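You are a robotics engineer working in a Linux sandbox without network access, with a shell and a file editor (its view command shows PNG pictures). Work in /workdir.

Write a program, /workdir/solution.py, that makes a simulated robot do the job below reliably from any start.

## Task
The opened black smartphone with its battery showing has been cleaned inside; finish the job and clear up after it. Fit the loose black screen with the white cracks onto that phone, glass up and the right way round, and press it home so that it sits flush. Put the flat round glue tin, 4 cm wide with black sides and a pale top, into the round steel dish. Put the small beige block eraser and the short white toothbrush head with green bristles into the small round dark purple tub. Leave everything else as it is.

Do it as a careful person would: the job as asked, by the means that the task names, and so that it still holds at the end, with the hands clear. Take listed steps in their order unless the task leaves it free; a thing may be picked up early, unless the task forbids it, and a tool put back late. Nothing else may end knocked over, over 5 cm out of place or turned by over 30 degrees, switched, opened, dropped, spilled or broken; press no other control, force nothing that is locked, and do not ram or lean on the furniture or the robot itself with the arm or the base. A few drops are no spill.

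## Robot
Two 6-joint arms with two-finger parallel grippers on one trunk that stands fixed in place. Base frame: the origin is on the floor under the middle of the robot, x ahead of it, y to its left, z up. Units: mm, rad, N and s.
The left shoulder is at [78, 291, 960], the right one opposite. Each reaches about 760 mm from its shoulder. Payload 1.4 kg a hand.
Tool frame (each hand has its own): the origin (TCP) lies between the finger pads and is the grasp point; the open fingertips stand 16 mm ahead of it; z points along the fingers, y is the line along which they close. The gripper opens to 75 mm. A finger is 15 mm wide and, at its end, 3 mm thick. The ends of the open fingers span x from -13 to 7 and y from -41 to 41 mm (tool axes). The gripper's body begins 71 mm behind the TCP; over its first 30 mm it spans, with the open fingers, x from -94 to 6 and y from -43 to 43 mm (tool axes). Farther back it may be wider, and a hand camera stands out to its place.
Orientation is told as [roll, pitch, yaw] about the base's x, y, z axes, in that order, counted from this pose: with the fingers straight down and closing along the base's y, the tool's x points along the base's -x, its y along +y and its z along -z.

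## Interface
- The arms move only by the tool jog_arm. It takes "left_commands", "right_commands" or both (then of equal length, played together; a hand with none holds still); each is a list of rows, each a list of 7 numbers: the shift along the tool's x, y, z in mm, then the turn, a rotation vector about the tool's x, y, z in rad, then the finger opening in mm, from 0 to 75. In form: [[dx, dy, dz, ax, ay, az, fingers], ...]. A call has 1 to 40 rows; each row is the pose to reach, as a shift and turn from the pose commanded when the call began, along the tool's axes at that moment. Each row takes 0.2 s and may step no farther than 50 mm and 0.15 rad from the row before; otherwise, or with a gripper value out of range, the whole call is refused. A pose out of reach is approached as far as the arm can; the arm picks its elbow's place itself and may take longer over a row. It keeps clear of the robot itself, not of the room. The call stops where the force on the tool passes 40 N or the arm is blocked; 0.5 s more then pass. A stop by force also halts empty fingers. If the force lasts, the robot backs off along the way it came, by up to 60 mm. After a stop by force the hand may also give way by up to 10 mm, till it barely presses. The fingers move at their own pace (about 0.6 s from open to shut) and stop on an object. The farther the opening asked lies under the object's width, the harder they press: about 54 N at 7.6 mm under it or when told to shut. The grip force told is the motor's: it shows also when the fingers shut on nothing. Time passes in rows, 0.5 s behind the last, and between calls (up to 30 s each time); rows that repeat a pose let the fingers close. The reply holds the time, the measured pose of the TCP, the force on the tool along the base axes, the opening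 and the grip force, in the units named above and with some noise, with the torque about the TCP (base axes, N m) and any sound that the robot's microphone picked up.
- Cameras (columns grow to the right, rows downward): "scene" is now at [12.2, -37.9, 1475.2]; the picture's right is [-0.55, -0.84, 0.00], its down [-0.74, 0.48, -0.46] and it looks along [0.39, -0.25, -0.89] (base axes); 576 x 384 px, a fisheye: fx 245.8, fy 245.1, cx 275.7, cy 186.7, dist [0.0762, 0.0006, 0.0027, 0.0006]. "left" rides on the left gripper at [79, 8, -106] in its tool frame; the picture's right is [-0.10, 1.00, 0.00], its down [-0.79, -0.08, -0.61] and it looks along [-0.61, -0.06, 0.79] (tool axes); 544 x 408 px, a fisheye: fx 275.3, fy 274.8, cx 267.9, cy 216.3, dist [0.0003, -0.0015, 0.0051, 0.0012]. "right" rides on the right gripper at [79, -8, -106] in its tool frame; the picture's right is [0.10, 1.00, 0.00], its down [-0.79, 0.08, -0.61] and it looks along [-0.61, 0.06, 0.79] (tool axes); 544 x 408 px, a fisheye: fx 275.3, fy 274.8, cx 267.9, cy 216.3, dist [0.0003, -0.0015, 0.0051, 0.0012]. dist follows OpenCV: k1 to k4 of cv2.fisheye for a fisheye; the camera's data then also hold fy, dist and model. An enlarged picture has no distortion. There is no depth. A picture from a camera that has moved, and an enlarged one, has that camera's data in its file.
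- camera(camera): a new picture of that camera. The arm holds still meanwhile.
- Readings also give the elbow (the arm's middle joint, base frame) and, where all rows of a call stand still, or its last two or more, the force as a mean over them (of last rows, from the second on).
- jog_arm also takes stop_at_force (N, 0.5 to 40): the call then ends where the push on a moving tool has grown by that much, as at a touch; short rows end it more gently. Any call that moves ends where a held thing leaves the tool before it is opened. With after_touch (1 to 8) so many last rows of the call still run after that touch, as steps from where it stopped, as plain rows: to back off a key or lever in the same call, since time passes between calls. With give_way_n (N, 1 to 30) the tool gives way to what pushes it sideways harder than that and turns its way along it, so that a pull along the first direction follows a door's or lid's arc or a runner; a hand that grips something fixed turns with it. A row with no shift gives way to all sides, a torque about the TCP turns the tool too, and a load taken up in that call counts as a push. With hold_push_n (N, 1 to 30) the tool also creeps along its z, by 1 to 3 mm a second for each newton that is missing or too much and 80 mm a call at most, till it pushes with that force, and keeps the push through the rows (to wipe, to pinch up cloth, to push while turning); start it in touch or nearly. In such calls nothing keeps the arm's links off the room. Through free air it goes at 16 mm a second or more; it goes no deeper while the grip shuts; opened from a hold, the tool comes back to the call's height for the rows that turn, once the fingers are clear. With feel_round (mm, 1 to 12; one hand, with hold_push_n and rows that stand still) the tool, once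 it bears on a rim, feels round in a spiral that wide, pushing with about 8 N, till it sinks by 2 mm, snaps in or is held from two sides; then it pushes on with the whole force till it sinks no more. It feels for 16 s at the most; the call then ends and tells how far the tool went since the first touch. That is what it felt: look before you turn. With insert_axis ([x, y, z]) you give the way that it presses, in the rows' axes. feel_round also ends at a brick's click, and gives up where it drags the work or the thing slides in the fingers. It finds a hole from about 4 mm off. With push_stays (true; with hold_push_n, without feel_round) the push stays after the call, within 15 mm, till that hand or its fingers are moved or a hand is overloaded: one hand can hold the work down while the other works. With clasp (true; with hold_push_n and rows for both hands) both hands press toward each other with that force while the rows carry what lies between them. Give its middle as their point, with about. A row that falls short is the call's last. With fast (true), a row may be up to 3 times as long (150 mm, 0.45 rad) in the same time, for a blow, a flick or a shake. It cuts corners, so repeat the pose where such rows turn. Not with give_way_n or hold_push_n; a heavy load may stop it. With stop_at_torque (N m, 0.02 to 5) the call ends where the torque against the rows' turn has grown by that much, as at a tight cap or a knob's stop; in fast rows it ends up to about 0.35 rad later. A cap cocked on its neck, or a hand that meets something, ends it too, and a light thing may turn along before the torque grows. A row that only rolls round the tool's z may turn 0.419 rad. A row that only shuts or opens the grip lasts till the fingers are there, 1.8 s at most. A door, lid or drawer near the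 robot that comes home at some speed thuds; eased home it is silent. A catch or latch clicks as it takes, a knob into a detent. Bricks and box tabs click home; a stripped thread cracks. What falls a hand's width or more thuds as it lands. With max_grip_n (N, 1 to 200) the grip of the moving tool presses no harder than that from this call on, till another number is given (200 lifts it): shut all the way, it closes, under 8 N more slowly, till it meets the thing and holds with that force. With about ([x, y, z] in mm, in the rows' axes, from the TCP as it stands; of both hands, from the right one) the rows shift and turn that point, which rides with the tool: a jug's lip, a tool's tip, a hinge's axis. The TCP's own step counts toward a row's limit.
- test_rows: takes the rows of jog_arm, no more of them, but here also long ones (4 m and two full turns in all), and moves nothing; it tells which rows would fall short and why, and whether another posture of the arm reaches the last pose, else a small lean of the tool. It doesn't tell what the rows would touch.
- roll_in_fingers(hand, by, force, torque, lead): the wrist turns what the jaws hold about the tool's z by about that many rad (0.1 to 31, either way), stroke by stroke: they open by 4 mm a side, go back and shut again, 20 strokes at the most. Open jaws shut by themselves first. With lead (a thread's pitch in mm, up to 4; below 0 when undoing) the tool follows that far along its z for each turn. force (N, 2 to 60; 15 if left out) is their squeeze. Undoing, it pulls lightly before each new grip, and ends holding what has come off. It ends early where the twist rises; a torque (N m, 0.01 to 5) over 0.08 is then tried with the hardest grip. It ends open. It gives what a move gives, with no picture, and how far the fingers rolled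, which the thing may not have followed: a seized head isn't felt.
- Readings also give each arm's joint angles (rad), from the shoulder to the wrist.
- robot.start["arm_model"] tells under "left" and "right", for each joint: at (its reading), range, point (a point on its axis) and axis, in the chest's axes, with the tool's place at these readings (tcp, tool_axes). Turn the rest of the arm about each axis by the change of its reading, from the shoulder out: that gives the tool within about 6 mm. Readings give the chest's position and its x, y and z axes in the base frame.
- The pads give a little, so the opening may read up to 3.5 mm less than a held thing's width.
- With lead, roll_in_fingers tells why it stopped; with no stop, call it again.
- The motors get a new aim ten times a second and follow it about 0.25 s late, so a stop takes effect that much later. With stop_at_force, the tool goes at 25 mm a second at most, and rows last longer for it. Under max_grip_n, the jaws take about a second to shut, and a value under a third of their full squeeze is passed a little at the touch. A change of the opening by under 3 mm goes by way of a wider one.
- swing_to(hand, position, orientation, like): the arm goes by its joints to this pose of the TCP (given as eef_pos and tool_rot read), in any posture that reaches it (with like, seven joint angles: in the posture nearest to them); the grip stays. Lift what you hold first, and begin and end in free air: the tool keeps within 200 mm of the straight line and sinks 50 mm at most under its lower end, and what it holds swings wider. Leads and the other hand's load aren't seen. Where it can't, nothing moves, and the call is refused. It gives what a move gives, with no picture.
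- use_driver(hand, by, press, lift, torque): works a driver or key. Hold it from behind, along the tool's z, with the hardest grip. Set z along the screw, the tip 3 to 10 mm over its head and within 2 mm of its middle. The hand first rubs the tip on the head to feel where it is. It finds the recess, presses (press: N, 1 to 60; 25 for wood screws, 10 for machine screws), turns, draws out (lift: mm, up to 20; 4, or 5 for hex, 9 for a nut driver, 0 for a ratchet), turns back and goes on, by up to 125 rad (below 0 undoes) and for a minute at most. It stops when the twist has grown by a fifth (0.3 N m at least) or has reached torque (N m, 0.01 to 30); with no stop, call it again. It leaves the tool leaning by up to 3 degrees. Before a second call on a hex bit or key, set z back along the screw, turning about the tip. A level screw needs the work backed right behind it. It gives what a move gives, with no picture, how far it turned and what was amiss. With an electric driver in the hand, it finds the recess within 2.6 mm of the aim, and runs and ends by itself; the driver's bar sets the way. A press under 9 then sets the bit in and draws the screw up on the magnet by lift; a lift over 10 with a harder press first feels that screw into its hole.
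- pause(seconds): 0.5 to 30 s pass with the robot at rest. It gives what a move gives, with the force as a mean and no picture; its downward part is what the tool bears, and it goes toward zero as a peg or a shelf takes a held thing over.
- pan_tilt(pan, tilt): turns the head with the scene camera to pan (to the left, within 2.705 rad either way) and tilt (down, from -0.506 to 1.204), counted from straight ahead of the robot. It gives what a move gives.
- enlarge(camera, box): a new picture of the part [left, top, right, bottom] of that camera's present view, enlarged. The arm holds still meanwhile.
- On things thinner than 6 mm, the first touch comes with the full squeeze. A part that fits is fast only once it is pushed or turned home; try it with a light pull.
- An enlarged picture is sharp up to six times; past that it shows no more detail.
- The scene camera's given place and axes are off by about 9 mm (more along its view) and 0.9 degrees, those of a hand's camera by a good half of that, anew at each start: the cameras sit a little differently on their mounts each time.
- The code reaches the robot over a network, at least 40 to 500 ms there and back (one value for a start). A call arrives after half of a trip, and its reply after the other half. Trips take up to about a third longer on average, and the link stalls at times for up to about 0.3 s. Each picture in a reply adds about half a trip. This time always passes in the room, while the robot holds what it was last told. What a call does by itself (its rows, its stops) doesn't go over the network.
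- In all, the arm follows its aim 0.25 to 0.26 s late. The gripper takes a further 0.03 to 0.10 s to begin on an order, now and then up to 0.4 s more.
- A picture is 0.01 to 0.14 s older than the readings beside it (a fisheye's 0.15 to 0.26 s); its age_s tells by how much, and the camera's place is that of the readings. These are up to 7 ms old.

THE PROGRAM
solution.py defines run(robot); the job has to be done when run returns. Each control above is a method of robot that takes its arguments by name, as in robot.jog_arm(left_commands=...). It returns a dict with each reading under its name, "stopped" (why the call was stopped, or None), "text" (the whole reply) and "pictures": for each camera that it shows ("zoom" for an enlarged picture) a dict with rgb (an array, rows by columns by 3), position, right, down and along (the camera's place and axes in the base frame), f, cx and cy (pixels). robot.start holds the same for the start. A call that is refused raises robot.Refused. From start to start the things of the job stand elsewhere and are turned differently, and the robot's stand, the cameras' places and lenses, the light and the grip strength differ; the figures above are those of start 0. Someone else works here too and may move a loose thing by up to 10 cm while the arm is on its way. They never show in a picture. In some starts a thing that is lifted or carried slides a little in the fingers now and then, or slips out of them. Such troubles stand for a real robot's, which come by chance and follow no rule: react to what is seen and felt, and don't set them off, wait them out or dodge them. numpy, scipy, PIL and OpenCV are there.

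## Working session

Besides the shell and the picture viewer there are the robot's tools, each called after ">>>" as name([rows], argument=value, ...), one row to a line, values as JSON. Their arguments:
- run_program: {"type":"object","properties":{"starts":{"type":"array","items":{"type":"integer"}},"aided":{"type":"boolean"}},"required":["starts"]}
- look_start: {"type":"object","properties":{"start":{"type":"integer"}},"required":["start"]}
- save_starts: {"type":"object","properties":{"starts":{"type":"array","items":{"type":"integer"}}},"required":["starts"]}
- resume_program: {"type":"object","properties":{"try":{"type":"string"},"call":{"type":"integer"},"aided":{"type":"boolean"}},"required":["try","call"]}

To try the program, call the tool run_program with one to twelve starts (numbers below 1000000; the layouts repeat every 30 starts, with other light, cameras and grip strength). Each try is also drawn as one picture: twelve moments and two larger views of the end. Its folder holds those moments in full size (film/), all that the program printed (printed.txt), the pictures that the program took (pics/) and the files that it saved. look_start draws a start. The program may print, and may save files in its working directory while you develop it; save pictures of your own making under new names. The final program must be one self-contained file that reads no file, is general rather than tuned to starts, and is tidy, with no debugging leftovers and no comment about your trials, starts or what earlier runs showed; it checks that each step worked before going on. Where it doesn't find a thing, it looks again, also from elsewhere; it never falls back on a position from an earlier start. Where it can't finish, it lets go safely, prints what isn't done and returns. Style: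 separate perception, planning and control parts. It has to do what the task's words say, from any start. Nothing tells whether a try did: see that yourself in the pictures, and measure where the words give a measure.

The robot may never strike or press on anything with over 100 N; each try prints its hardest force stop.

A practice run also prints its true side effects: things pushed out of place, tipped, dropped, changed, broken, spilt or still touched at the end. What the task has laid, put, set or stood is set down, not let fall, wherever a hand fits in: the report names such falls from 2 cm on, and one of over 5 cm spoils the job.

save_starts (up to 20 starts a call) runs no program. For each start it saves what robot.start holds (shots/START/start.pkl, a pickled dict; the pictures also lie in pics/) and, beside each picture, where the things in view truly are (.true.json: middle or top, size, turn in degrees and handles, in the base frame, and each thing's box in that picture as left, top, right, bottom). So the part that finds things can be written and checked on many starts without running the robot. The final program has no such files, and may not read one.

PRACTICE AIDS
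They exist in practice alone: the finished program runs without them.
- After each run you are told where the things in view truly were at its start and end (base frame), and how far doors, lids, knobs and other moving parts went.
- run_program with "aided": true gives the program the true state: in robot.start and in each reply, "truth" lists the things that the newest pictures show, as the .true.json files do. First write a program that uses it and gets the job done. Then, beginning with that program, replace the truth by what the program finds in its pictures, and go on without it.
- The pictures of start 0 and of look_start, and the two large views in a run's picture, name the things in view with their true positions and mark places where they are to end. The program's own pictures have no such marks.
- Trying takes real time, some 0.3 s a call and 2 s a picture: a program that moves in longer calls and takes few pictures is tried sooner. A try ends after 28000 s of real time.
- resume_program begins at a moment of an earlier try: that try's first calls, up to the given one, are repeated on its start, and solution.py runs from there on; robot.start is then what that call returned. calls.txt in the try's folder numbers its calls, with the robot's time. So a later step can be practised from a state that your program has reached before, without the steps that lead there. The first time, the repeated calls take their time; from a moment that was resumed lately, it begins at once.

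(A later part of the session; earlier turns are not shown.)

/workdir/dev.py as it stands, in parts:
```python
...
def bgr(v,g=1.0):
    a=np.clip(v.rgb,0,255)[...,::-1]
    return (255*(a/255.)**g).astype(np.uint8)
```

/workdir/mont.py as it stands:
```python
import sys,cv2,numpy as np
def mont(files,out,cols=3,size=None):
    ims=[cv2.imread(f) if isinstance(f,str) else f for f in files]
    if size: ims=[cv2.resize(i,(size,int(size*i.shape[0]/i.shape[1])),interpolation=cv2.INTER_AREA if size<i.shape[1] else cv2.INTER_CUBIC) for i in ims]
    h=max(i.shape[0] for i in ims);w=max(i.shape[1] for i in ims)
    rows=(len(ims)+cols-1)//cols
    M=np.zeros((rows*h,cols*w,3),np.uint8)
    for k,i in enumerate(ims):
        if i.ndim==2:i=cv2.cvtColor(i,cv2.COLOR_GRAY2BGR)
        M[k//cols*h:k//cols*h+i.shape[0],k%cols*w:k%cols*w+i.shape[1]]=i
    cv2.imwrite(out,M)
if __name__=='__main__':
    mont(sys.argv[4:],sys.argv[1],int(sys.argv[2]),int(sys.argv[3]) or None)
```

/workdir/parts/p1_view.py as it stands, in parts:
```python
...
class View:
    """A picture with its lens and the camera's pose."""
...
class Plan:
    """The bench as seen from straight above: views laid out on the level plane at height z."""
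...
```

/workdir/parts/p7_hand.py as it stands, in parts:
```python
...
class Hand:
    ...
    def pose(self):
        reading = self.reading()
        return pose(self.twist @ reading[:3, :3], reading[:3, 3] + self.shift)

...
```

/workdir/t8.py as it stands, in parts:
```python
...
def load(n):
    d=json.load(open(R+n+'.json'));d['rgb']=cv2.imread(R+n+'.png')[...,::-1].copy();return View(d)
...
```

```bash
cd /workdir && cat parts/p3_locate.py parts/p5_arm.py
```

```text
# ======================================================================
# Perception: where a hand truly is
# ======================================================================

MAT = 763.0
CLUTTER = MAT + 2.0

# Silhouette of a finger in the tool's axes: (x, z) along the back edge of its
# pad, and (thickness, z) along the outer edge of its front.
FINGER_BACK = [(-4.8, 16), (-12.7, 8), (-22.5, -5), (-32.0, -20), (-42.0, -35)]
FINGER_SIDE = [(2.9, 14), (7.6, -12.9), (12.5, -25), (20.8, -45)]
FINGER_FRONT, FINGER_END, FINGER_BEVEL = 7.0, 16.0, 0.45


def finger_outline(opening):
    parts = []
    for side in (1, -1):
        pad = side * (opening / 2 + FINGER_BEVEL)
        back = [(FINGER_FRONT - 2, pad, FINGER_END)] + [(x, pad, z) for x, z in FINGER_BACK]
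        outer = [(FINGER_FRONT, side * (opening / 2 + y), z) for y, z in FINGER_SIDE]
        end = [(FINGER_FRONT - 1.05, side * (opening / 2 + y), FINGER_END) for y in (0.3, 2.2)]
        parts += [Outline.polyline(back, (0, -side, 0)), Outline.polyline(outer, (0, side, 0)),
                  Outline.polyline(end, (0, 0, 1), 0.3)]
    return Outline.joined(parts)


def blank(view, points, margin=4):
    """Marks the hull of points, given in the camera's axes, as not showing the bench."""
    edges = np.vstack([np.linspace(a, b, 6) for a in points for b in points])
    if view.dist is None:
        edges = edges[edges[:, 2] > 8]
    hull = cv2.convexHull(np.clip(view.pixels(edges), -5000, 5000).astype(np.int32))
    cv2.fillConvexPoly(view.usable, hull, 0)
    cv2.polylines(view.usable, [hull], True, 0, max(1, int(margin * view.focal[0] / 140)))


def blank_gripper(view, mount, opening):
    """Blanks the fingers and the gripper's body in a hand camera's view; mount is the camera in the tool."""
    solids = [[(x, y, z) for x in (-94, 6) for y in (-75, 75) for z in (-68, -90)]]
    for side in (1, -1):
        for thickness, low, back, high in ((3, 16, -24, -13), (8, -13, -80, -70)):
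            wide = 8 if high > -20 else 32
            solids.append([(x, side * (opening / 2 + y), low) for x in (7, -13 if low > 0 else -28) for y in (0, thickness)]
                          + [(x, side * (opening / 2 + y), high) for x in (7, back - 4) for y in (0, wide)])
    for solid in solids:
        blank(view, apply(inverse(mount), solid))
    if view.dist is not None:
        height, width = view.usable.shape
        u, v = np.meshgrid(np.arange(width), np.arange(height))
        view.usable[np.hypot(u - view.centre[0], v - view.centre[1]) > view.focal[0]] = 0


def flattened(plan):
    """A plan's colours with slow changes of light taken out."""
    seen = plan.seen.astype(np.float32)
    root = np.sqrt(plan.rgb + 4) * seen[..., None]
    mean = cv2.GaussianBlur(root, (0, 0), 6 / plan.grain) / (cv2.GaussianBlur(seen, (0, 0), 6 / plan.grain) + 1e-4)[..., None]
    return cv2.GaussianBlur((root - mean) * seen[..., None], (0, 0), 0.7)


class BenchMap:
    """The head camera's plan of the bench, against which hand cameras find their true pose."""

    GRAIN = 0.7

    def __init__(self, views, centre, half):
        self.eye = views[0].pose[:3, 3]
        self.plan = Plan(views, centre, half, CLUTTER, self.GRAIN)
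        self.detail = flattened(self.plan)

    def _matches(self, view, reach, patch, count):
        """Pairs of a pixel in the view and the place on the map that looks the same."""
        ahead = view.pose[:3, 3] + 0.4 * (view.pose[2, 3] - MAT) * view.pose[:3, 2]
        local = Plan([view], ahead, min(260, 130 + 0.6 * (view.pose[2, 3] - MAT)), CLUTTER, self.GRAIN)
        detail = flattened(local)
        half, reach = int(patch / self.GRAIN), int(reach / self.GRAIN) + 1
        clear = cv2.erode(local.seen.astype(np.uint8), np.ones((2 * half + 3,) * 2, np.uint8), borderValue=0)
        corners = cv2.goodFeaturesToTrack(detail.sum(axis=2), count, 0.002, 0.8 * half, mask=clear, blockSize=half)
        pixels, places = [], []
        for u, v in np.zeros((0, 2), int) if corners is None else corners.reshape(-1, 2).astype(int):
            place = local.places((u, v))
            a, b = np.round(self.plan.cells(place)).astype(int)
            left, top = max(a - half - reach, 0), max(b - half - reach, 0)
            window = self.detail[top:max(b + half + reach + 1, 0), left:max(a + half + reach + 1, 0)]
            if min(window.shape[:2]) < 2 * half + 4:
                continue
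            score = cv2.matchTemplate(window, detail[v - half:v + half + 1, u - half:u + half + 1], cv2.TM_CCOEFF_NORMED)
            j, i = np.unravel_index(np.argmax(score), score.shape)
            if score[j, i] < 0.55 or not (0 < i < score.shape[1] - 1 and 0 < j < score.shape[0] - 1):
                continue
            near = score[j - 1:j + 2, i - 1:i + 2]
            slope = np.array([near[1, 2] - near[1, 0], near[2, 1] - near[0, 1]]) / 2
            twist = (near[2, 2] - near[2, 0] - near[0, 2] + near[0, 0]) / 4
            bend = np.array([[near[1, 2] - 2 * near[1, 1] + near[1, 0], twist],
                             [twist, near[2, 1] - 2 * near[1, 1] + near[0, 1]]])
            if np.linalg.eigvalsh(bend)[1] > -0.004:
                continue
            cell = np.array([left + i + half, top + j + half]) - np.clip(np.linalg.solve(bend, slope), -1, 1)
            pixels.append(view.project(place))
            places.append(self.plan.places(cell))
        return np.array(pixels).reshape(-1, 2), np.array(places).reshape(-1, 3)

    def _misses(self, camera, rays, places):
        """How far matches miss across their line of parallax, and the height that explains the rest."""
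        rays = rays @ camera[:3, :3].T
        slopes = rays[:, :2] / rays[:, 2:]
        miss = camera[:2, 3] + slopes * (CLUTTER - camera[2, 3]) - places[:, :2]
        parallax = (places[:, :2] - self.eye[:2]) / (CLUTTER - self.eye[2]) - slopes
        size = np.linalg.norm(parallax, axis=1) + 1e-6
        across = (miss[:, 0] * parallax[:, 1] - miss[:, 1] * parallax[:, 0]) / size
        return across, np.sum(miss * parallax, axis=1) / size, size

    def locate(self, view):
        """Corrects a hand view's pose; tells how many matches agree with it."""
        start, agreeing = view.pose.copy(), 0
        spread = np.array([20, 20, 20, 0.08, 0.08, 0.08])
        for reach, patch, noise in ((42, 16, 2.0), (9, 10, 0.7), (6, 7, 0.3)):
            pixels, places = self._matches(view, reach, patch, 120 if reach > 10 else 300)
            if reach > 10 and len(pixels) >= 8:
                seen = view.on_plane(pixels, CLUTTER)[:, :2].copy()
                _, keep = cv2.estimateAffine2D(seen, places[:, :2].copy(), ransacReprojThreshold=5.0)
                pixels, places = pixels[keep.ravel() > 0], places[keep.ravel() > 0]
            if len(pixels) < 8:
                view.pose = start
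                return 0
            rays = view.rays(pixels)

            def scaled(six):
                across, along, size = self._misses(start @ step(six), rays, places)
                return np.r_[across / noise, along / np.hypot(noise, 2.5 * size), six / spread]

            guess = inverse(start) @ view.pose
            fit = least_squares(scaled, np.r_[guess[:3, 3], turn_vector(guess[:3, :3])], x_scale=spread, loss="soft_l1")
            fit = least_squares(scaled, fit.x, x_scale=spread, loss="cauchy")
            view.pose = start @ step(fit.x)
            agreeing = int(np.sum(np.abs(fit.fun[:-6]).reshape(2, -1).max(axis=0) < 2))
        self.last = (pixels, places, self._misses(view.pose, rays, places))
        return agreeing


# ======================================================================
# Planning: the arm's reach
# ======================================================================

class Arm:
    """Kinematics of one arm, from the model that the robot gives at the start."""

    def __init__(self, start, side):
        model = start["arm_model"][side]
        self.used = [i for i, (low, high) in enumerate(model["range"]) if high > low]
        chest = pose(Rotation.from_matrix(np.array(start["chest axes"]).T).as_matrix(), start["chest position"])
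        self.at = np.array(model["at"])[self.used]
        self.limits = np.array(model["range"])[self.used]
        self.points = apply(chest, np.array(model["point"])[self.used])
        axes = np.array(model["axis"])[self.used] @ chest[:3, :3].T
        self.axes = axes / np.linalg.norm(axes, axis=1, keepdims=True)
        self.tool = chest @ pose(Rotation.from_matrix(np.array(model["tool_axes"]).T).as_matrix(), model["tcp"])

    def _chain(self, joints):
        rotation, shift, axes, points = np.eye(3), np.zeros(3), [], []
        for axis, point, angle in zip(self.axes, self.points, joints - self.at):
            axes.append(rotation @ axis)
            points.append(rotation @ point + shift)
            rotation = rotation @ turn(axis * angle)
            shift = points[-1] - rotation @ point
        return pose(rotation, shift) @ self.tool, np.array(axes), np.array(points)

    def forward(self, joints):
        return self._chain(joints)[0]

    def jacobian(self, joints, lever):
        """The tool's pose, and how it shifts and turns (times lever) with each joint."""
        frame, axes, points = self._chain(joints)
        return frame, np.vstack([np.cross(axes, frame[:3, 3] - points).T, lever * axes.T])

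    def solve(self, goal, seed=None):
        """Joint angles for a tool pose, and how far they fall short of it in mm."""
        if seed is None:
            away = goal[:3, 3] - self.points[0]
            seed = [np.arctan2(away[1], away[0]) * self.axes[0, 2], 0.7, 1.3, 1.0, np.pi / 2, 0.0]
        joints, short = np.array(seed, float), np.inf
        for _ in range(40):
            frame, jacobian = self.jacobian(joints, 200)
            miss = np.r_[goal[:3, 3] - frame[:3, 3], 200 * turn_vector(goal[:3, :3] @ frame[:3, :3].T)]
            short, before = np.linalg.norm(miss), short
            if short < 0.005 or abs(before - short) < 1e-3 * short:
                break
            change = np.linalg.solve(jacobian.T @ jacobian + 16 * np.eye(6), jacobian.T @ miss)
            joints = np.clip(joints + change * min(1, 0.4 / np.abs(change).max()), *self.limits.T)
        return joints, short

    def ease(self, goal):
        """How far the joints stay from their ends at a pose, in rad; below 0 if it is out of reach."""
        joints, short = self.solve(goal)
        if short > 0.5:
            return -1.0
        room = np.minimum(joints - self.limits[:, 0], self.limits[:, 1] - joints)
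        return float(np.min(room / [1, 1, 2.5, 1, 1, 1]))
```

```bash
cd /workdir && cat parts/p7_hand.py parts/x_debug.py parts/e6.py dev.py
```

```text
# ======================================================================
# Control: one hand
# ======================================================================

OPEN = 75.0


class Halted(Exception):
    """A move ended early, because something was in the way or a held thing was lost."""


class Hand:
    """Moves one hand in the map's frame, making up for its joints' friction and its readings' errors."""

    SLACK = np.array([3.0, 12.0, 2.0, 1.0, 3.0, 5.0]) / 1000
    PARKED = np.array([0.0, -0.35, 1.40, 1.35, np.pi / 2, 0.0])

    def __init__(self, robot, side):
        self.robot, self.side = robot, side
        self.arm = Arm(robot.start, side)
        self.reply = robot.start
        self.opening = OPEN
        self.command = self.joints()
        self.sag = np.zeros(6)
        self.shift, self.twist = np.zeros(3), np.eye(3)
        self.mount = inverse(self.reading()) @ View(robot.start["pictures"][side]).pose

    def reading(self):
        rotation = Rotation.from_euler("xyz", self.reply[self.side + "_tool_rot"]).as_matrix() @ DOWN
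        return pose(rotation, self.reply[self.side + "_eef_pos"])

    def joints(self):
        return self.arm.solve(self.reading(), np.array(self.reply[self.side + "_joint angles"])[self.arm.used])[0]

    def width(self):
        return self.reply[self.side + "_width"]

    def pose(self):
        reading = self.reading()
        return pose(self.twist @ reading[:3, :3], reading[:3, 3] + self.shift)

    def as_read(self, goal):
        return pose(self.twist.T @ goal[:3, :3], goal[:3, 3] - self.shift)

    def is_at(self, true_pose):
        """Takes note of where the tool has been seen to be."""
        reading = self.reading()
        self.shift = true_pose[:3, 3] - reading[:3, 3]
        self.twist = true_pose[:3, :3] @ reading[:3, :3].T

    def _play(self, commands, **options):
        """Sends joint commands as rows, one for each."""
        for first in range(0, len(commands), 40):
            part = commands[first:first + 40]
            origin = inverse(self.arm.forward(self.command))
            frames = [origin @ self.arm.forward(joints) for joints in part]
            rows = [[*map(float, f[:3, 3]), *map(float, turn_vector(f[:3, :3])), float(self.opening)] for f in frames]
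            self.reply = self.robot.jog_arm(**{self.side + "_commands": rows}, **options)
            self.command = part[-1]
            TRACE(self)
            if self.reply["stopped"]:
                self.command = self.joints() + self.sag
                raise Halted(str(self.reply["stopped"]))

    def _follow(self, path, learn=0.3):
        """Runs along joint angles, leading each joint by its slack in the way that it turns."""
        start = self.joints()
        way, commands = np.zeros(6), []
        for before, joints in zip([start] + path, path):
            way = np.clip(way + (joints - before) / 0.003, -1, 1)
            commands.append(np.clip(joints + self.sag + way * self.SLACK, *self.arm.limits.T))
        self._play(self._in_rows(commands))
        self.sag += learn * np.clip(path[-1] - self.joints(), -0.01, 0.01)

    def _in_rows(self, commands):
        """Fills in commands so that no row steps too far."""
        rows = []
        for before, after in zip([self.command] + commands, commands):
            gap = inverse(self.arm.forward(before)) @ self.arm.forward(after)
            count = int(max(np.linalg.norm(gap[:3, 3]) / 42, np.linalg.norm(turn_vector(gap[:3, :3])) / 0.125)) + 1
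            rows += [before + (after - before) * (i + 1) / count for i in range(count)]
        return rows

    @staticmethod
    def _eased(count):
        return (1 - np.cos(np.pi * np.arange(1, count + 1) / count)) / 2

    def move(self, goal, pace=25.0, learn=0.3):
        """Goes straight to a pose, at about pace mm a row."""
        start, goal = self.reading(), self.as_read(goal)
        shift, spin = goal[:3, 3] - start[:3, 3], turn_vector(goal[:3, :3] @ start[:3, :3].T)
        count = int(max(np.linalg.norm(shift), 300 * np.linalg.norm(spin)) / pace) + 2
        path, joints = [], self.joints()
        for part in self._eased(count):
            joints, short = self.arm.solve(pose(turn(spin * part) @ start[:3, :3], start[:3, 3] + shift * part), joints)
            if short > 15:
                raise Halted("out of reach")
            path.append(joints)
        self._follow(path, learn)

    def miss(self, goal):
        """How far the tool is from a pose, as a shift and turn in the goal's axes."""
        gap = inverse(goal) @ self.pose()
        return np.r_[gap[:3, 3], turn_vector(gap[:3, :3])]

    def nudge(self, goal, learn=0.2, rows=1):
        """One small step towards a pose; the shoulder, which moves in jerks, is left still where that will do."""
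        joints, goal = self.joints(), self.as_read(goal)
        frame, jacobian = self.arm.jacobian(joints, 60)
        miss = np.r_[goal[:3, 3] - frame[:3, 3], 60 * turn_vector(goal[:3, :3] @ frame[:3, :3].T)]
        change = np.linalg.solve(jacobian.T @ jacobian + np.eye(6), jacobian.T @ miss)
        if abs(change[1]) < 0.008:
            jacobian[:, 1] = 0
            change = np.linalg.solve(jacobian.T @ jacobian + 100 * np.eye(6), jacobian.T @ miss)
        self._follow([joints + change * (i + 1) / rows for i in range(rows)], learn)

    def settle(self, goal, within=1.0, pace=25.0, tries=8):
        """Goes to a pose and corrects till the readings agree with it, within so many mm along each axis."""
        if np.linalg.norm(self.miss(goal) * [1, 1, 1, 150, 150, 150]) > 7:
            self.move(goal, pace)
        for _ in range(tries):
            miss = np.abs(self.miss(goal))
            if np.all(miss[:3] < within) and np.all(miss[3:] < np.mean(within) / 60):
                return
            self.nudge(goal)

    def swing(self, *postures):
        """Goes by the joints through postures, in free air."""
        path, start = [], self.joints()
        for posture in postures:
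            count = int(np.abs(posture - start).max() / 0.06) + 2
            path += [start + (posture - start) * part for part in self._eased(count)]
            start = posture
        self._follow(path)

    def fingers(self, opening, force=None, rows=3):
        self.opening = opening
        self._play([self.command] * rows, **({} if force is None else {"max_grip_n": force}))

    def park(self):
        """Draws the hand up and back to its shoulder, then turns the arm straight ahead."""
        self.swing(np.r_[self.joints()[0], self.PARKED[1:]], self.PARKED)

    def reach_out(self, goal):
        """Leaves the parked posture for a pose above the bench."""
        joints = self.arm.solve(self.as_read(goal))[0]
        self.swing(np.r_[joints[0], self.PARKED[1:]], joints)

    def picture(self):
        return self._placed(self.robot.camera(camera=self.side)["pictures"][self.side])

    def enlarged(self, wide, points, margin=12):
        """An enlarged picture of the part of a wide view that shows some points."""
        view = self._placed(enlarge(self.robot, self.side, wide, points, margin))
        view.pose = wide.pose.copy()
        return view

    def _placed(self, picture):
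        view = View(picture)
        view.pose = self.pose() @ self.mount
        return view

    def calibrate(self):
        """Finds where the camera sits on the hand from the outline of its fingers."""
        sightings = []
        for opening in (36.0, OPEN):
            self.fingers(opening, rows=4)
            view = View(self.robot.enlarge(camera=self.side, box=[150, 130, 390, 370])["pictures"]["zoom"])
            view.pose = self.mount
            sightings.append((view, finger_outline(opening)))
        spread = np.array([5, 5, 5, 0.007, 0.007, 0.007])
        tool, share = fit_outline(sightings, np.eye(4), spread, (14, 8, 4, 2, 1), brightness)
        self.mount = inverse(tool) @ self.mount
        KEEP('fing', self.side, sightings, share)
        return share


def enlarge(robot, camera, wide, points, margin):
    pixels = wide.project(points)
    height, width = wide.usable.shape
    half = min(np.ptp(pixels, axis=0).max() / 2 + margin, height / 2)
    u, v = np.clip((pixels.min(axis=0) + pixels.max(axis=0)) / 2, half, [width - half, height - half])
    box = [int(u - half), int(v - half), int(u + half), int(v + half)]
    return robot.enlarge(camera=camera, box=box)["pictures"]["zoom"]


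import pickle
np.set_printoptions(precision=2,suppress=True,linewidth=200)
LOG=[];JOINTS=[]
def _plain(a):
    if isinstance(a,View): return {'_view':{k:(v.copy() if hasattr(v,'copy') else v) for k,v in a.__dict__.items()}}
    if isinstance(a,(list,tuple)): return [_plain(x) for x in a]
    if isinstance(a,dict): return {k:_plain(x) for k,x in a.items()}
    if isinstance(a,np.ndarray): return a.copy()
    if isinstance(a,(str,int,float,bool,type(None),np.generic)): return a
    return None
def KEEP(*a):
    LOG.append(_plain(a))
def TRACE(h):
    r=h.reply
    JOINTS.append((h.side,h.command.copy(),h.joints(),h.sag.copy(),r[h.side+'_ft_force'],np.array(r[h.side+'_joint angles'])[h.arm.used],h.reading(),h.arm.forward(h.command),r[h.side+'_wrist_torque']))
    extra=[l for l in r['text'].split('\n') if not l.startswith(('clock','left_','right_','chest','head pan')) and 'joints allow' not in l]
    if extra or r['stopped']: print('!!',r['clock'],r['stopped'],extra)
def DUMP():
    pickle.dump((LOG,JOINTS),open('log.pkl','wb'))
def six(T): return np.r_[T[:3,3],np.degrees(turn_vector(T[:3,:3]))]
def truth(r,*names):
    return [(t['name'][-6:],t.get('centre'),t.get('yaw'),t.get('tilt'),t.get('foot_top_z')) for t in r.get('truth',[]) if t['name'] in names]
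PO=Outline.rectangle(157.8,72.35,11);SO=Outline.rectangle(155.8,70.2,11)
def fitbox(vs,P,o,spread,reaches,f=cyanness):
    return fit_outline([(v,o) for v in vs],P,np.array(spread),reaches,f)
def corners(P,L,W): return apply(P,[(a*L/2,b*W/2,0) for a in(-1,1) for b in(-1,1)])
def run(robot):
    try: run2(robot)
    finally: DUMP()
def run2(robot):
    import copy
    hands={s:Hand(robot,s) for s in ('left','right')}
    for h in hands.values():
        T=h.pose();T[0,3]=min(T[0,3],200);h.move(T);h.park();print('calib',h.calibrate(),h.mount[:3,3])
    robot.pan_tilt(pan=0.0,tilt=1.0)
    r=robot.camera(camera='scene');wide=View(r['pictures']['scene'])
    tr={t['name']:t for t in r['truth']}
    tiles=[View(enlarge(robot,'scene',wide,[X],50)) for X in [(400,110,763),(400,-110,763),(610,110,763),(610,-110,763)]]
    c=tr['cracked phone']['centre']
    P,sh=fitbox(tiles,level(c[0],c[1],770,np.radians(87)),PO,[15,15,1e-3,1e-5,1e-5,.1],(25,18,10,5,2))
    KEEP('tiles',tiles);print('phone',six(P),sh)
    M=BenchMap(tiles,(510,0),(230,260))
    S=level(P[0,3]-75,P[1,3]+4,766,yaw_of(P)+0.03)
    h=hands['right'];st={'P':P}
    TR=lambda:truth(h.reply,'cracked phone','cracked screen')
    def look(pts,held=None,usemap=False):
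        v=h.picture();z=h.enlarged(v,pts)
        for w in (v,z):
            blank_gripper(w,h.mount,h.width())
        vs=[copy.deepcopy(w) for w in (v,z)]
        if held is not None:
            for u in vs: blank(u,apply(inverse(h.mount)@held,[(a*80,b*36.5,0) for a in(-1,1) for b in(-1,1)]),1)
        if usemap:
            n=M.locate(vs[0]);vs[1].pose=vs[0].pose
        P1,sh=fitbox(vs,st['P'],PO,[5,5,5,.03,.03,.05],(8,4,1.5,1) if usemap else (3,1.5,1))
        if usemap: st['P']=level(*P1[:2,3],770,yaw_of(P1))
        v.pose=z.pose=st['P']@inverse(P1)@vs[0].pose
        h.is_at(v.pose@inverse(h.mount));KEEP('look',v,z,h.pose(),st['P'],h.reply.get('truth'))
        print('  look',round(sh,2),'shift',h.shift,'twist',np.degrees(turn_vector(h.twist)))
        return v,z
    def over(F,dz,dx=0,dy=0,tilt=0):
        return F@pose(pointing(0,tilt),(dx,dy,dz+16))
    def tip(F): return six(inverse(F)@h.pose()@pose(DOWN,(0,0,16)))
    h.reach_out(over(st['P'],60,30,35))
    look(np.vstack([corners(P,158,72),corners(S,156,70)]),usemap=True)
    S=st['P']@level(0,75.7,-4,0.03)
    def screen(v,z,S):
        S,sh=fitbox([v,z],level(*S[:2,3],766,yaw_of(S)),SO,[5,5,.5,.01,.01,.05],(5,2.5,1.5,1));print('screen',six(inverse(st['P'])@S),sh)
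        return S,level(*S[:2,3],770,yaw_of(S))
    h.fingers(64)
    S0=level(*S[:2,3],770,yaw_of(S))
    for i in range(3):
        h.settle(over(S0,3),1.0,10)
        v,z=look(corners(S,120,90))
        S,S0=screen(v,z,S)
        m=h.miss(over(S0,3));print('tip',tip(S0))
        if abs(m[1])<1.2 and np.abs(m[3:]).max()<0.012:break
    for dz in (-1,-3,-4):
        h.nudge(over(S0,dz),0,2);print('down',dz,tip(S0),h.reply['right_ft_force'])
    look(corners(S,120,90));print('on glass',tip(S0))
    h.fingers(75);v,z=look(corners(S,120,90));S,S0=screen(v,z,S);print('opened',tip(S0),TR())
    for dz in (-7,-9,-10):
        h.nudge(over(S0,dz),0,2);print('down',dz,tip(S0),h.reply['right_ft_force'])
    v,z=look(corners(S,120,90));print('on mat',tip(S0),TR())
    h.fingers(55,force=20,rows=6);print('width',h.width(),h.reply['right_grasp_force'],TR())
    v,z=look(corners(S,120,90));print('shut',tip(S0))
    S,S0=screen(v,z,S)
    T=h.pose();H=inverse(T)@S;T[2,3]+=18;h.move(T,4,learn=0);print('width',h.width(),TR())
    v,z=look(corners(h.pose()@H,140,90),H)
    S,sh=fitbox([v,z],h.pose()@H,SO,[5,5,2,.05,.05,.05],(3,2,1));H=inverse(h.pose())@S;print('held',H[:3,3],np.degrees(turn_vector(DOWN@H[:3,:3])),sh)
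    g=hands['left'];c=S[:3,3]
    try:
        g.reach_out(pose(pointing(-1.2,0.2),(c[0]-130,c[1]+190,900)))
        g.move(pose(pointing(-0.9,0.9),(c[0]-110,c[1]+130,760)))
        w=g.picture();KEEP('side',w,g.enlarged(w,corners(S,156,70),30),g.enlarged(w,corners(S,156,70)[2:],20))
        g.move(pose(pointing(-1.2,0.2),(c[0]-130,c[1]+190,900)))
    except Exception as e: print('side',repr(e))
    g.park()
    P0=st['P']
    for dz in (12,6):
        G=P0@pose(None,(0,0,dz))@inverse(H);h.settle(G,0.7,10)
        v=h.picture();z=h.enlarged(v,corners(h.pose()@H,158,72));KEEP('above',v,z,h.pose(),H,[h.enlarged(v,apply(h.pose()@H,[(-72,b*30,0)]),36) for b in(-1,1)])
        print('rel',six(inverse(P0)@h.pose()@H),TR())
    for dz in (3,1,-1):
        G=P0@pose(None,(0,0,dz))@inverse(H);h.nudge(G,0,2);print('down',dz,six(inverse(P0)@h.pose()@H),h.reply['right_ft_force'],TR())
    v=h.picture();KEEP('down',v,h.enlarged(v,corners(P0,158,72)),[h.enlarged(v,apply(P0,[(-72,b*30,0)]),36) for b in(-1,1)])
    h.fingers(75,rows=4);print('open',TR())
    T=h.pose();T[2,3]+=15;h.move(T,4,learn=0)
    v=h.picture();print(TR())
    KEEP('after',v,h.enlarged(v,corners(P0,158,72)),[h.enlarged(v,apply(P0,[(a*72,b*30,0)]),36) for a in (-1,1) for b in(-1,1)])
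import glob,pickle,sys,time
for _f in sorted(glob.glob('/workdir/parts/p[0-9]*.py')): exec(compile(open(_f).read(),_f,'exec'))
from mont import mont
np.set_printoptions(precision=3,suppress=True,linewidth=200)
rpy=lambda r:Rotation.from_euler('xyz',r).as_matrix()@DOWN
tool=lambda r,h:pose(rpy(r[h+'_tool_rot']),r[h+'_eef_pos'])
six=lambda T:np.r_[T[:3,3],np.degrees(turn_vector(T[:3,:3]))]
def draw(view,pts,im=None,col=(0,0,255),k=1):
    if im is None: im=cv2.resize(view.rgb[...,::-1].copy(),None,fx=k,fy=k,interpolation=cv2.INTER_CUBIC)
    for u,v in view.project(pts):
        if abs(u)<5000 and abs(v)<5000: cv2.circle(im,(int(((u+.5)*k-.5)*16),int(((v+.5)*k-.5)*16)),10,col,-1,cv2.LINE_AA,4)
    return im
def calib(log,h):
    vs=[]
    for hh,r,z in log['fing']:
        if hh==h:
            v=View(z);v.pose=vs[0][0].pose if vs else inverse(tool(r,h))@v.pose
            if r[h+'_width']>30: vs.append((v,finger_outline(r[h+'_width'])))
    F,sh=fit_outline(vs,np.eye(4),np.array([5,5,5,.007,.007,.007]),(12,7,3,1.5,.8),brightness)
    return inverse(F)@vs[0][0].pose,sh
def box_outline(frame,eye,L,W,H,c):
    o=Outline.rectangle(L,W,c);e=apply(inverse(frame),eye)
    o.points[np.sum((e-o.points)*o.outward,1)>0,2]=-H
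    return o
def _back(a):
    if isinstance(a,dict) and '_view' in a:
        v=View.__new__(View);v.__dict__.update(a['_view']);return v
    if isinstance(a,list): return [_back(x) for x in a]
    if isinstance(a,dict): return {k:_back(x) for k,x in a.items()}
    return a
def getlog(run):
    L,J=pickle.load(open(glob.glob('/workdir/runs/%s*/log.pkl'%run)[0],'rb'));return _back(L),J
def bgr(v,g=1.0):
    a=np.clip(v.rgb,0,255)[...,::-1]
    return (255*(a/255.)**g).astype(np.uint8)
```

View /workdir/start0/pics/000_scene.png

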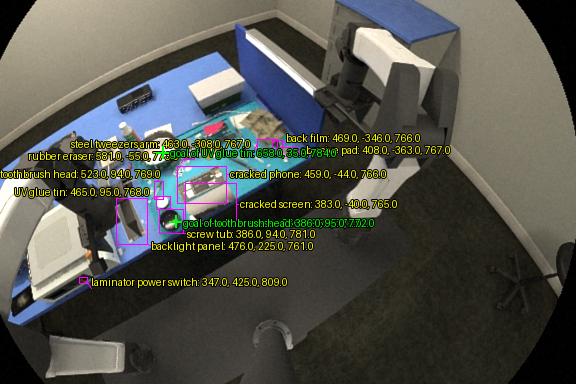

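```bash
cd /workdir && cat > /tmp/a.py <<'E'
from dev import *
log=pickle.load(open('runs/009_start0/log.pkl','rb'))
print(log.keys())
for k in log:
    x=log[k]
    print(k,type(x),len(x))
print([ (type(a)) for a in log['tiles']][:3])
print([ (a[0] if isinstance(a,(list,tuple)) else None) for a in log['hand']])
print(log['truth'][:2] if isinstance(log['truth'],list) else None)
E
PYTHONPATH=. python3 /tmp/a.py; cat mont.py; ls runs; ls shots/0 shots/0/pics
```

```text
import sys,cv2,numpy as np
def mont(files,out,cols=3,size=None):
    ims=[cv2.imread(f) if isinstance(f,str) else f for f in files]
    if size: ims=[cv2.resize(i,(size,int(size*i.shape[0]/i.shape[1])),interpolation=cv2.INTER_AREA if size<i.shape[1] else cv2.INTER_CUBIC) for i in ims]
    h=max(i.shape[0] for i in ims);w=max(i.shape[1] for i in ims)
    rows=(len(ims)+cols-1)//cols
    M=np.zeros((rows*h,cols*w,3),np.uint8)
    for k,i in enumerate(ims):
        if i.ndim==2:i=cv2.cvtColor(i,cv2.COLOR_GRAY2BGR)
        M[k//cols*h:k//cols*h+i.shape[0],k%cols*w:k%cols*w+i.shape[1]]=i
    cv2.imwrite(out,M)
if __name__=='__main__':
    mont(sys.argv[4:],sys.argv[1],int(sys.argv[2]),int(sys.argv[3]) or None)
002_start1
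004_start0
005_start0
006_start1
007_start0
008_start0
009_start0
009_start25
009_start4
010_start0
011_start0
012_start0
013_start0
014_start0
015_start0
016_start0
017_start0
018_start0
019_start0
shots/0:
pics
start.pkl

shots/0/pics:
000_left.json
000_left.png
000_left.true.json
000_right.json
000_right.png
000_right.true.json
000_scene.json
000_scene.png
000_scene.true.jsonTraceback (most recent call last):
  File "/tmp/a.py", line 1, in <module>
    from dev import *
  File "/workdir/dev.py", line 2, in <module>
    for _f in sorted(glob.glob('/workdir/parts/p[0-9]*.py')): exec(compile(open(_f).read(),_f,'exec'))
                                                              ~~~~^^^^^^^^^^^^^^^^^^^^^^^^^^^^^^^^^^^^
  File "/workdir/parts/p0_geom.py", line 1, in <module>
    import cv2
ModuleNotFoundError: No module named 'cv2'
```

```bash
cd /workdir && echo $PYTHONPATH; cp /tmp/a.py a.py; python3 a.py; cat shots/0/pics/000_scene.true.json | head -c 1500
```

```text
dict_keys(['start', 'hand', 'fing', 'scene', 'truth', 'tiles'])
start <class 'dict'> 25
hand <class 'list'> 7
fing <class 'list'> 4
scene <class 'dict'> 12
truth <class 'list'> 16
tiles <class 'list'> 4
[<class 'dict'>, <class 'dict'>, <class 'dict'>]
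['pair', 'screen', 'eraser', 'tub', 'tin', 'brush', 'dish']
[{'name': 'cracked phone', 'centre': [459.0, -44.0, 766.0], 'size': [158.0, 72.0, 7.0], 'yaw': -93.0, 'tilt': 0, 'foot_top_z': [763.0, 770.0]}, {'name': 'UV glue tin', 'centre': [465.0, 95.0, 768.0], 'size': [42.0, 42.0, 11.0], 'yaw': -90.0, 'tilt': 0, 'foot_top_z': [763.0, 774.0]}]
{"time_s": 0.0, "things": [{"name": "cracked phone", "centre": [459.0, -44.0, 766.0], "size": [158.0, 72.0, 7.0], "yaw": -93.0, "tilt": 0, "foot_top_z": [763.0, 770.0], "box": [177, 166, 226, 203]}, {"name": "UV glue tin", "centre": [465.0, 95.0, 768.0], "size": [42.0, 42.0, 11.0], "yaw": -90.0, "tilt": 0, "foot_top_z": [763.0, 774.0], "box": [156, 196, 170, 209]}, {"name": "screw dish", "top": [658.0, 35.0, 784.0], "size": [94.0, 94.0], "yaw": -90.0}, {"name": "rubber eraser", "centre": [581.0, -55.0, 773.0], "size": [25.0, 22.0, 9.0], "yaw": -90.0, "tilt": 7, "foot_top_z": [767.0, 779.0], "box": [185, 152, 194, 159]}, {"name": "screw tub", "centre": [386.0, 94.0, 781.0], "size": [66.0, 66.0, 32.0], "yaw": 5.0, "tilt": 2, "foot_top_z": [763.0, 799.0], "box": [159, 209, 183, 233]}, {"name": "toothbrush head", "centre": [523.0, 94.0, 769.0], "size": [63.0, 14.0, 13.0], "yaw": -43.0, "tilt": 0, "foot_top_z": [763.0, 776.0], "box": [154, 181, 163, 199]}, {"name": "tape wad", "centre": [391.0, 292.0, 761.0], "size": [11.0, 23.0, 2.0], "yaw": -90.0, "tilt": 0, "foot_top_z": [760.0, 762.0]}, {"name": "abrasive pad", "centre": [408.0, -363.0, 767.0], "size": [54.0, 46.0, 2.0], "yaw": -91.0, "tilt": 1, "foot_top_z": [765.0, 768.0], "box": [280, 147, 297, 156]}, {"name": "data plug", "centre": [391.0, -330.0, 768.0], "size": [30.0, 15.0, 7.0], "yaw": 165.0, "tilt": 10, "foot_top_z": [763.0, 773.0]}, {"name": "backlight panel", "centre": [476.0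, 225.0, 761.0], "size": [150.0, 64.0, 2.0
```

```bash
cd /workdir && cat > a.py <<'E'
from dev import *
ims=[]
for s in (0,4,25):
    log=pickle.load(open('runs/009_start%d/log.pkl'%s,'rb'))
    tiles=[View(t) for t in log['tiles']]
    print([t.rgb.shape for t in tiles],[t.focal for t in tiles],tiles[0].pose[:3,3])
    p=Plan(tiles,(520,0),(220,280),768,0.5)
    im=np.clip(p.rgb,0,255).astype(np.uint8)[...,::-1]
    im=np.ascontiguousarray(np.rot90(im[::-1],1))
    cv2.imwrite('v/plan%d.png'%s,im)
E
python3 a.py
```

```text
[(576, 576, 3), (576, 576, 3), (576, 576, 3), (576, 576, 3)] [array([1344.5, 1344.5]), array([1346., 1346.]), array([1344.5, 1344.5]), array([1346., 1346.])] [  30.7   -0.  1482.1]
[(576, 576, 3), (576, 576, 3), (576, 576, 3), (576, 576, 3)] [array([1346., 1346.]), array([1346., 1346.]), array([1344.5, 1344.5]), array([1346., 1346.])] [  30.5   -0.  1482. ]
[(576, 576, 3), (576, 576, 3), (576, 576, 3), (576, 576, 3)] [array([1344.5, 1344.5]), array([1344.5, 1344.5]), array([1344.5, 1344.5]), array([1346., 1346.])] [  30.7   -0.  1482.1]
```

View /workdir/v/plan0.png

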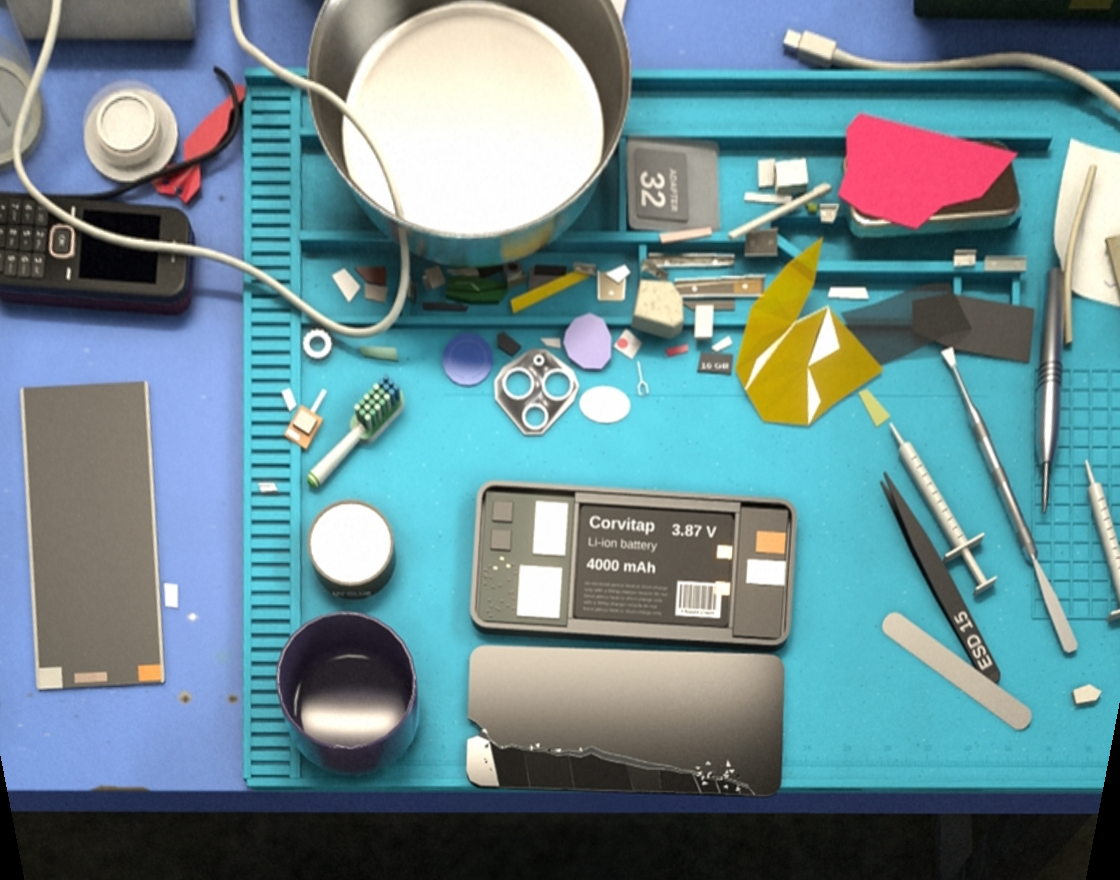

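```bash
cd /workdir && cat > a.py <<'E'
from dev import *
ims=[]
for s in (0,4,25):
    log=pickle.load(open('runs/009_start%d/log.pkl'%s,'rb'))
    for item in log['hand'][2:]:
        if s==0: print([type(x) if not isinstance(x,str) else x for x in item])
        ims.append(item[-1]['rgb'][...,::-1])
mont(ims,'v/m.png',5,310)
E
python3 a.py
```

```text
['eraser', 'right', <class 'dict'>, <class 'dict'>, <class 'dict'>]
['tub', 'right', <class 'dict'>, <class 'dict'>, <class 'dict'>]
['tin', 'left', <class 'dict'>, <class 'dict'>, <class 'dict'>]
['brush', 'left', <class 'dict'>, <class 'dict'>, <class 'dict'>]
['dish', 'left', <class 'dict'>, <class 'dict'>, <class 'dict'>]
```

View /workdir/v/m.png

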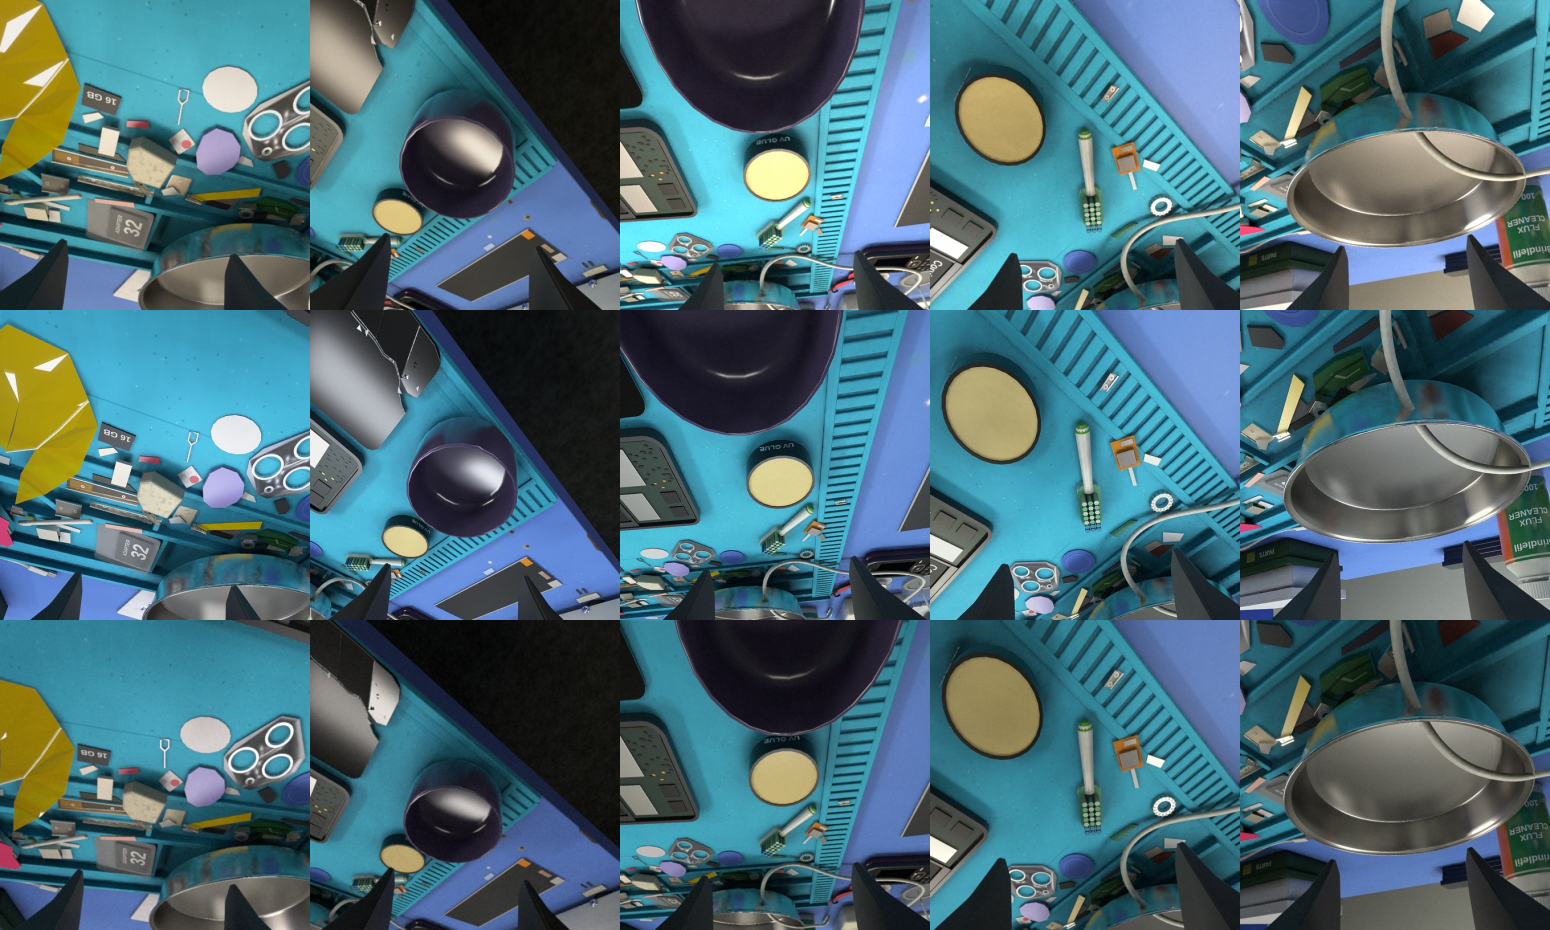

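```bash
cd /workdir && cat > a.py <<'E'
from dev import *
import json
rows=[]
ims=[]
for s in range(30):
    st=pickle.load(open('shots/%d/start.pkl'%s,'rb'))
    v=View(st['pictures']['scene'])
    tr={t['name']:t for t in json.load(open('shots/%d/pics/000_scene.true.json'%s))['things']}
    if 'cracked phone' not in tr: continue
    c=np.array(tr['cracked phone']['centre'])
    p=Plan([v],c+[50,10,0],(200,220),768,2.0)
    im=np.clip(p.rgb,0,255).astype(np.uint8)[...,::-1]
    ims.append(np.ascontiguousarray(np.rot90(im[::-1],1)))
mont(ims,'v/m.png',6,260)
E
python3 a.py
```

```text
(no output)
```

View /workdir/v/m.png

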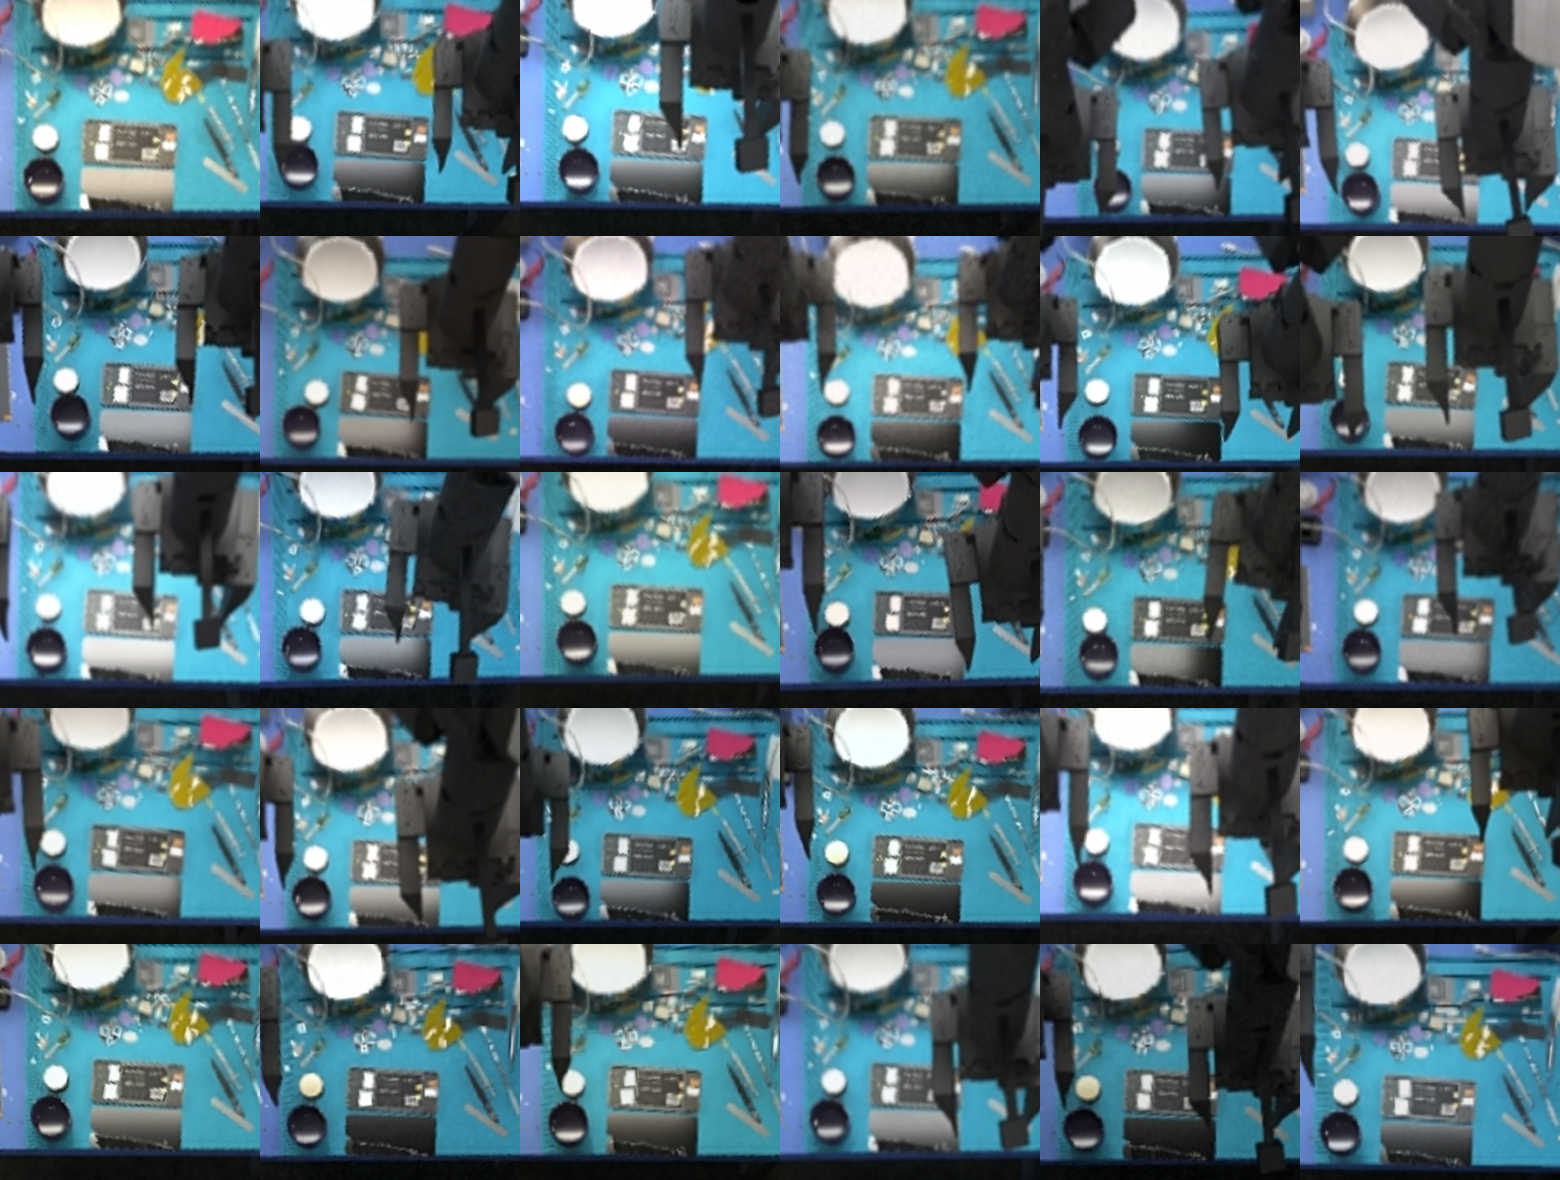

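```bash
cd /workdir && cat > a.py <<'E'
from dev import *
ims=[]
def wb(rgb,seen):
    px=rgb[seen];hi,lo=px.max(1),px.min(1)
    grey=px[(hi-lo<0.22*hi)&(hi>45)&(hi<240)]
    g=np.median(grey/grey.mean(1,keepdims=True),0)
    mat=px[(px[:,0]<0.55*px[:,1])]
    return g,np.median(mat,0)
for s in (0,4,25):
    log=pickle.load(open('runs/009_start%d/log.pkl'%s,'rb'))
    tiles=[View(t) for t in log['tiles']]
    tr={t['name']:np.array(t.get('centre',t.get('top'))) for t in log['truth']}
    p=Plan(tiles,(520,0),(220,280),772,0.5)
    print(s,'head',*wb(p.rgb,p.seen))
    for n in ('rubber eraser','toothbrush head','screw tub'):
        q=Plan(tiles,tr[n],50,772,0.33)
        ims.append(np.ascontiguousarray(np.rot90(bgr(q)[::-1],1)))
    for item in log['hand'][2:]:
        v=View(item[-1]);print('   ',item[0],*wb(v.rgb.astype(float),v.usable>0))
        if item[0] in('eraser','brush'):
            q=Plan([v],tr[{'eraser':'rubber eraser','brush':'toothbrush head'}[item[0]]],50,772,0.33)
            ims.append(np.ascontiguousarray(np.rot90(bgr(q)[::-1],1)))
mont(ims,'v/m.png',5)
E
python3 a.py
```

```text
0 head [1.072 1.015 0.912] [ 81. 181. 195.]Traceback (most recent call last):
  File "/workdir/a.py", line 16, in <module>
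    q=Plan(tiles,tr[n],50,772,0.33)
                 ~~^^^
KeyError: 'rubber eraser'
```

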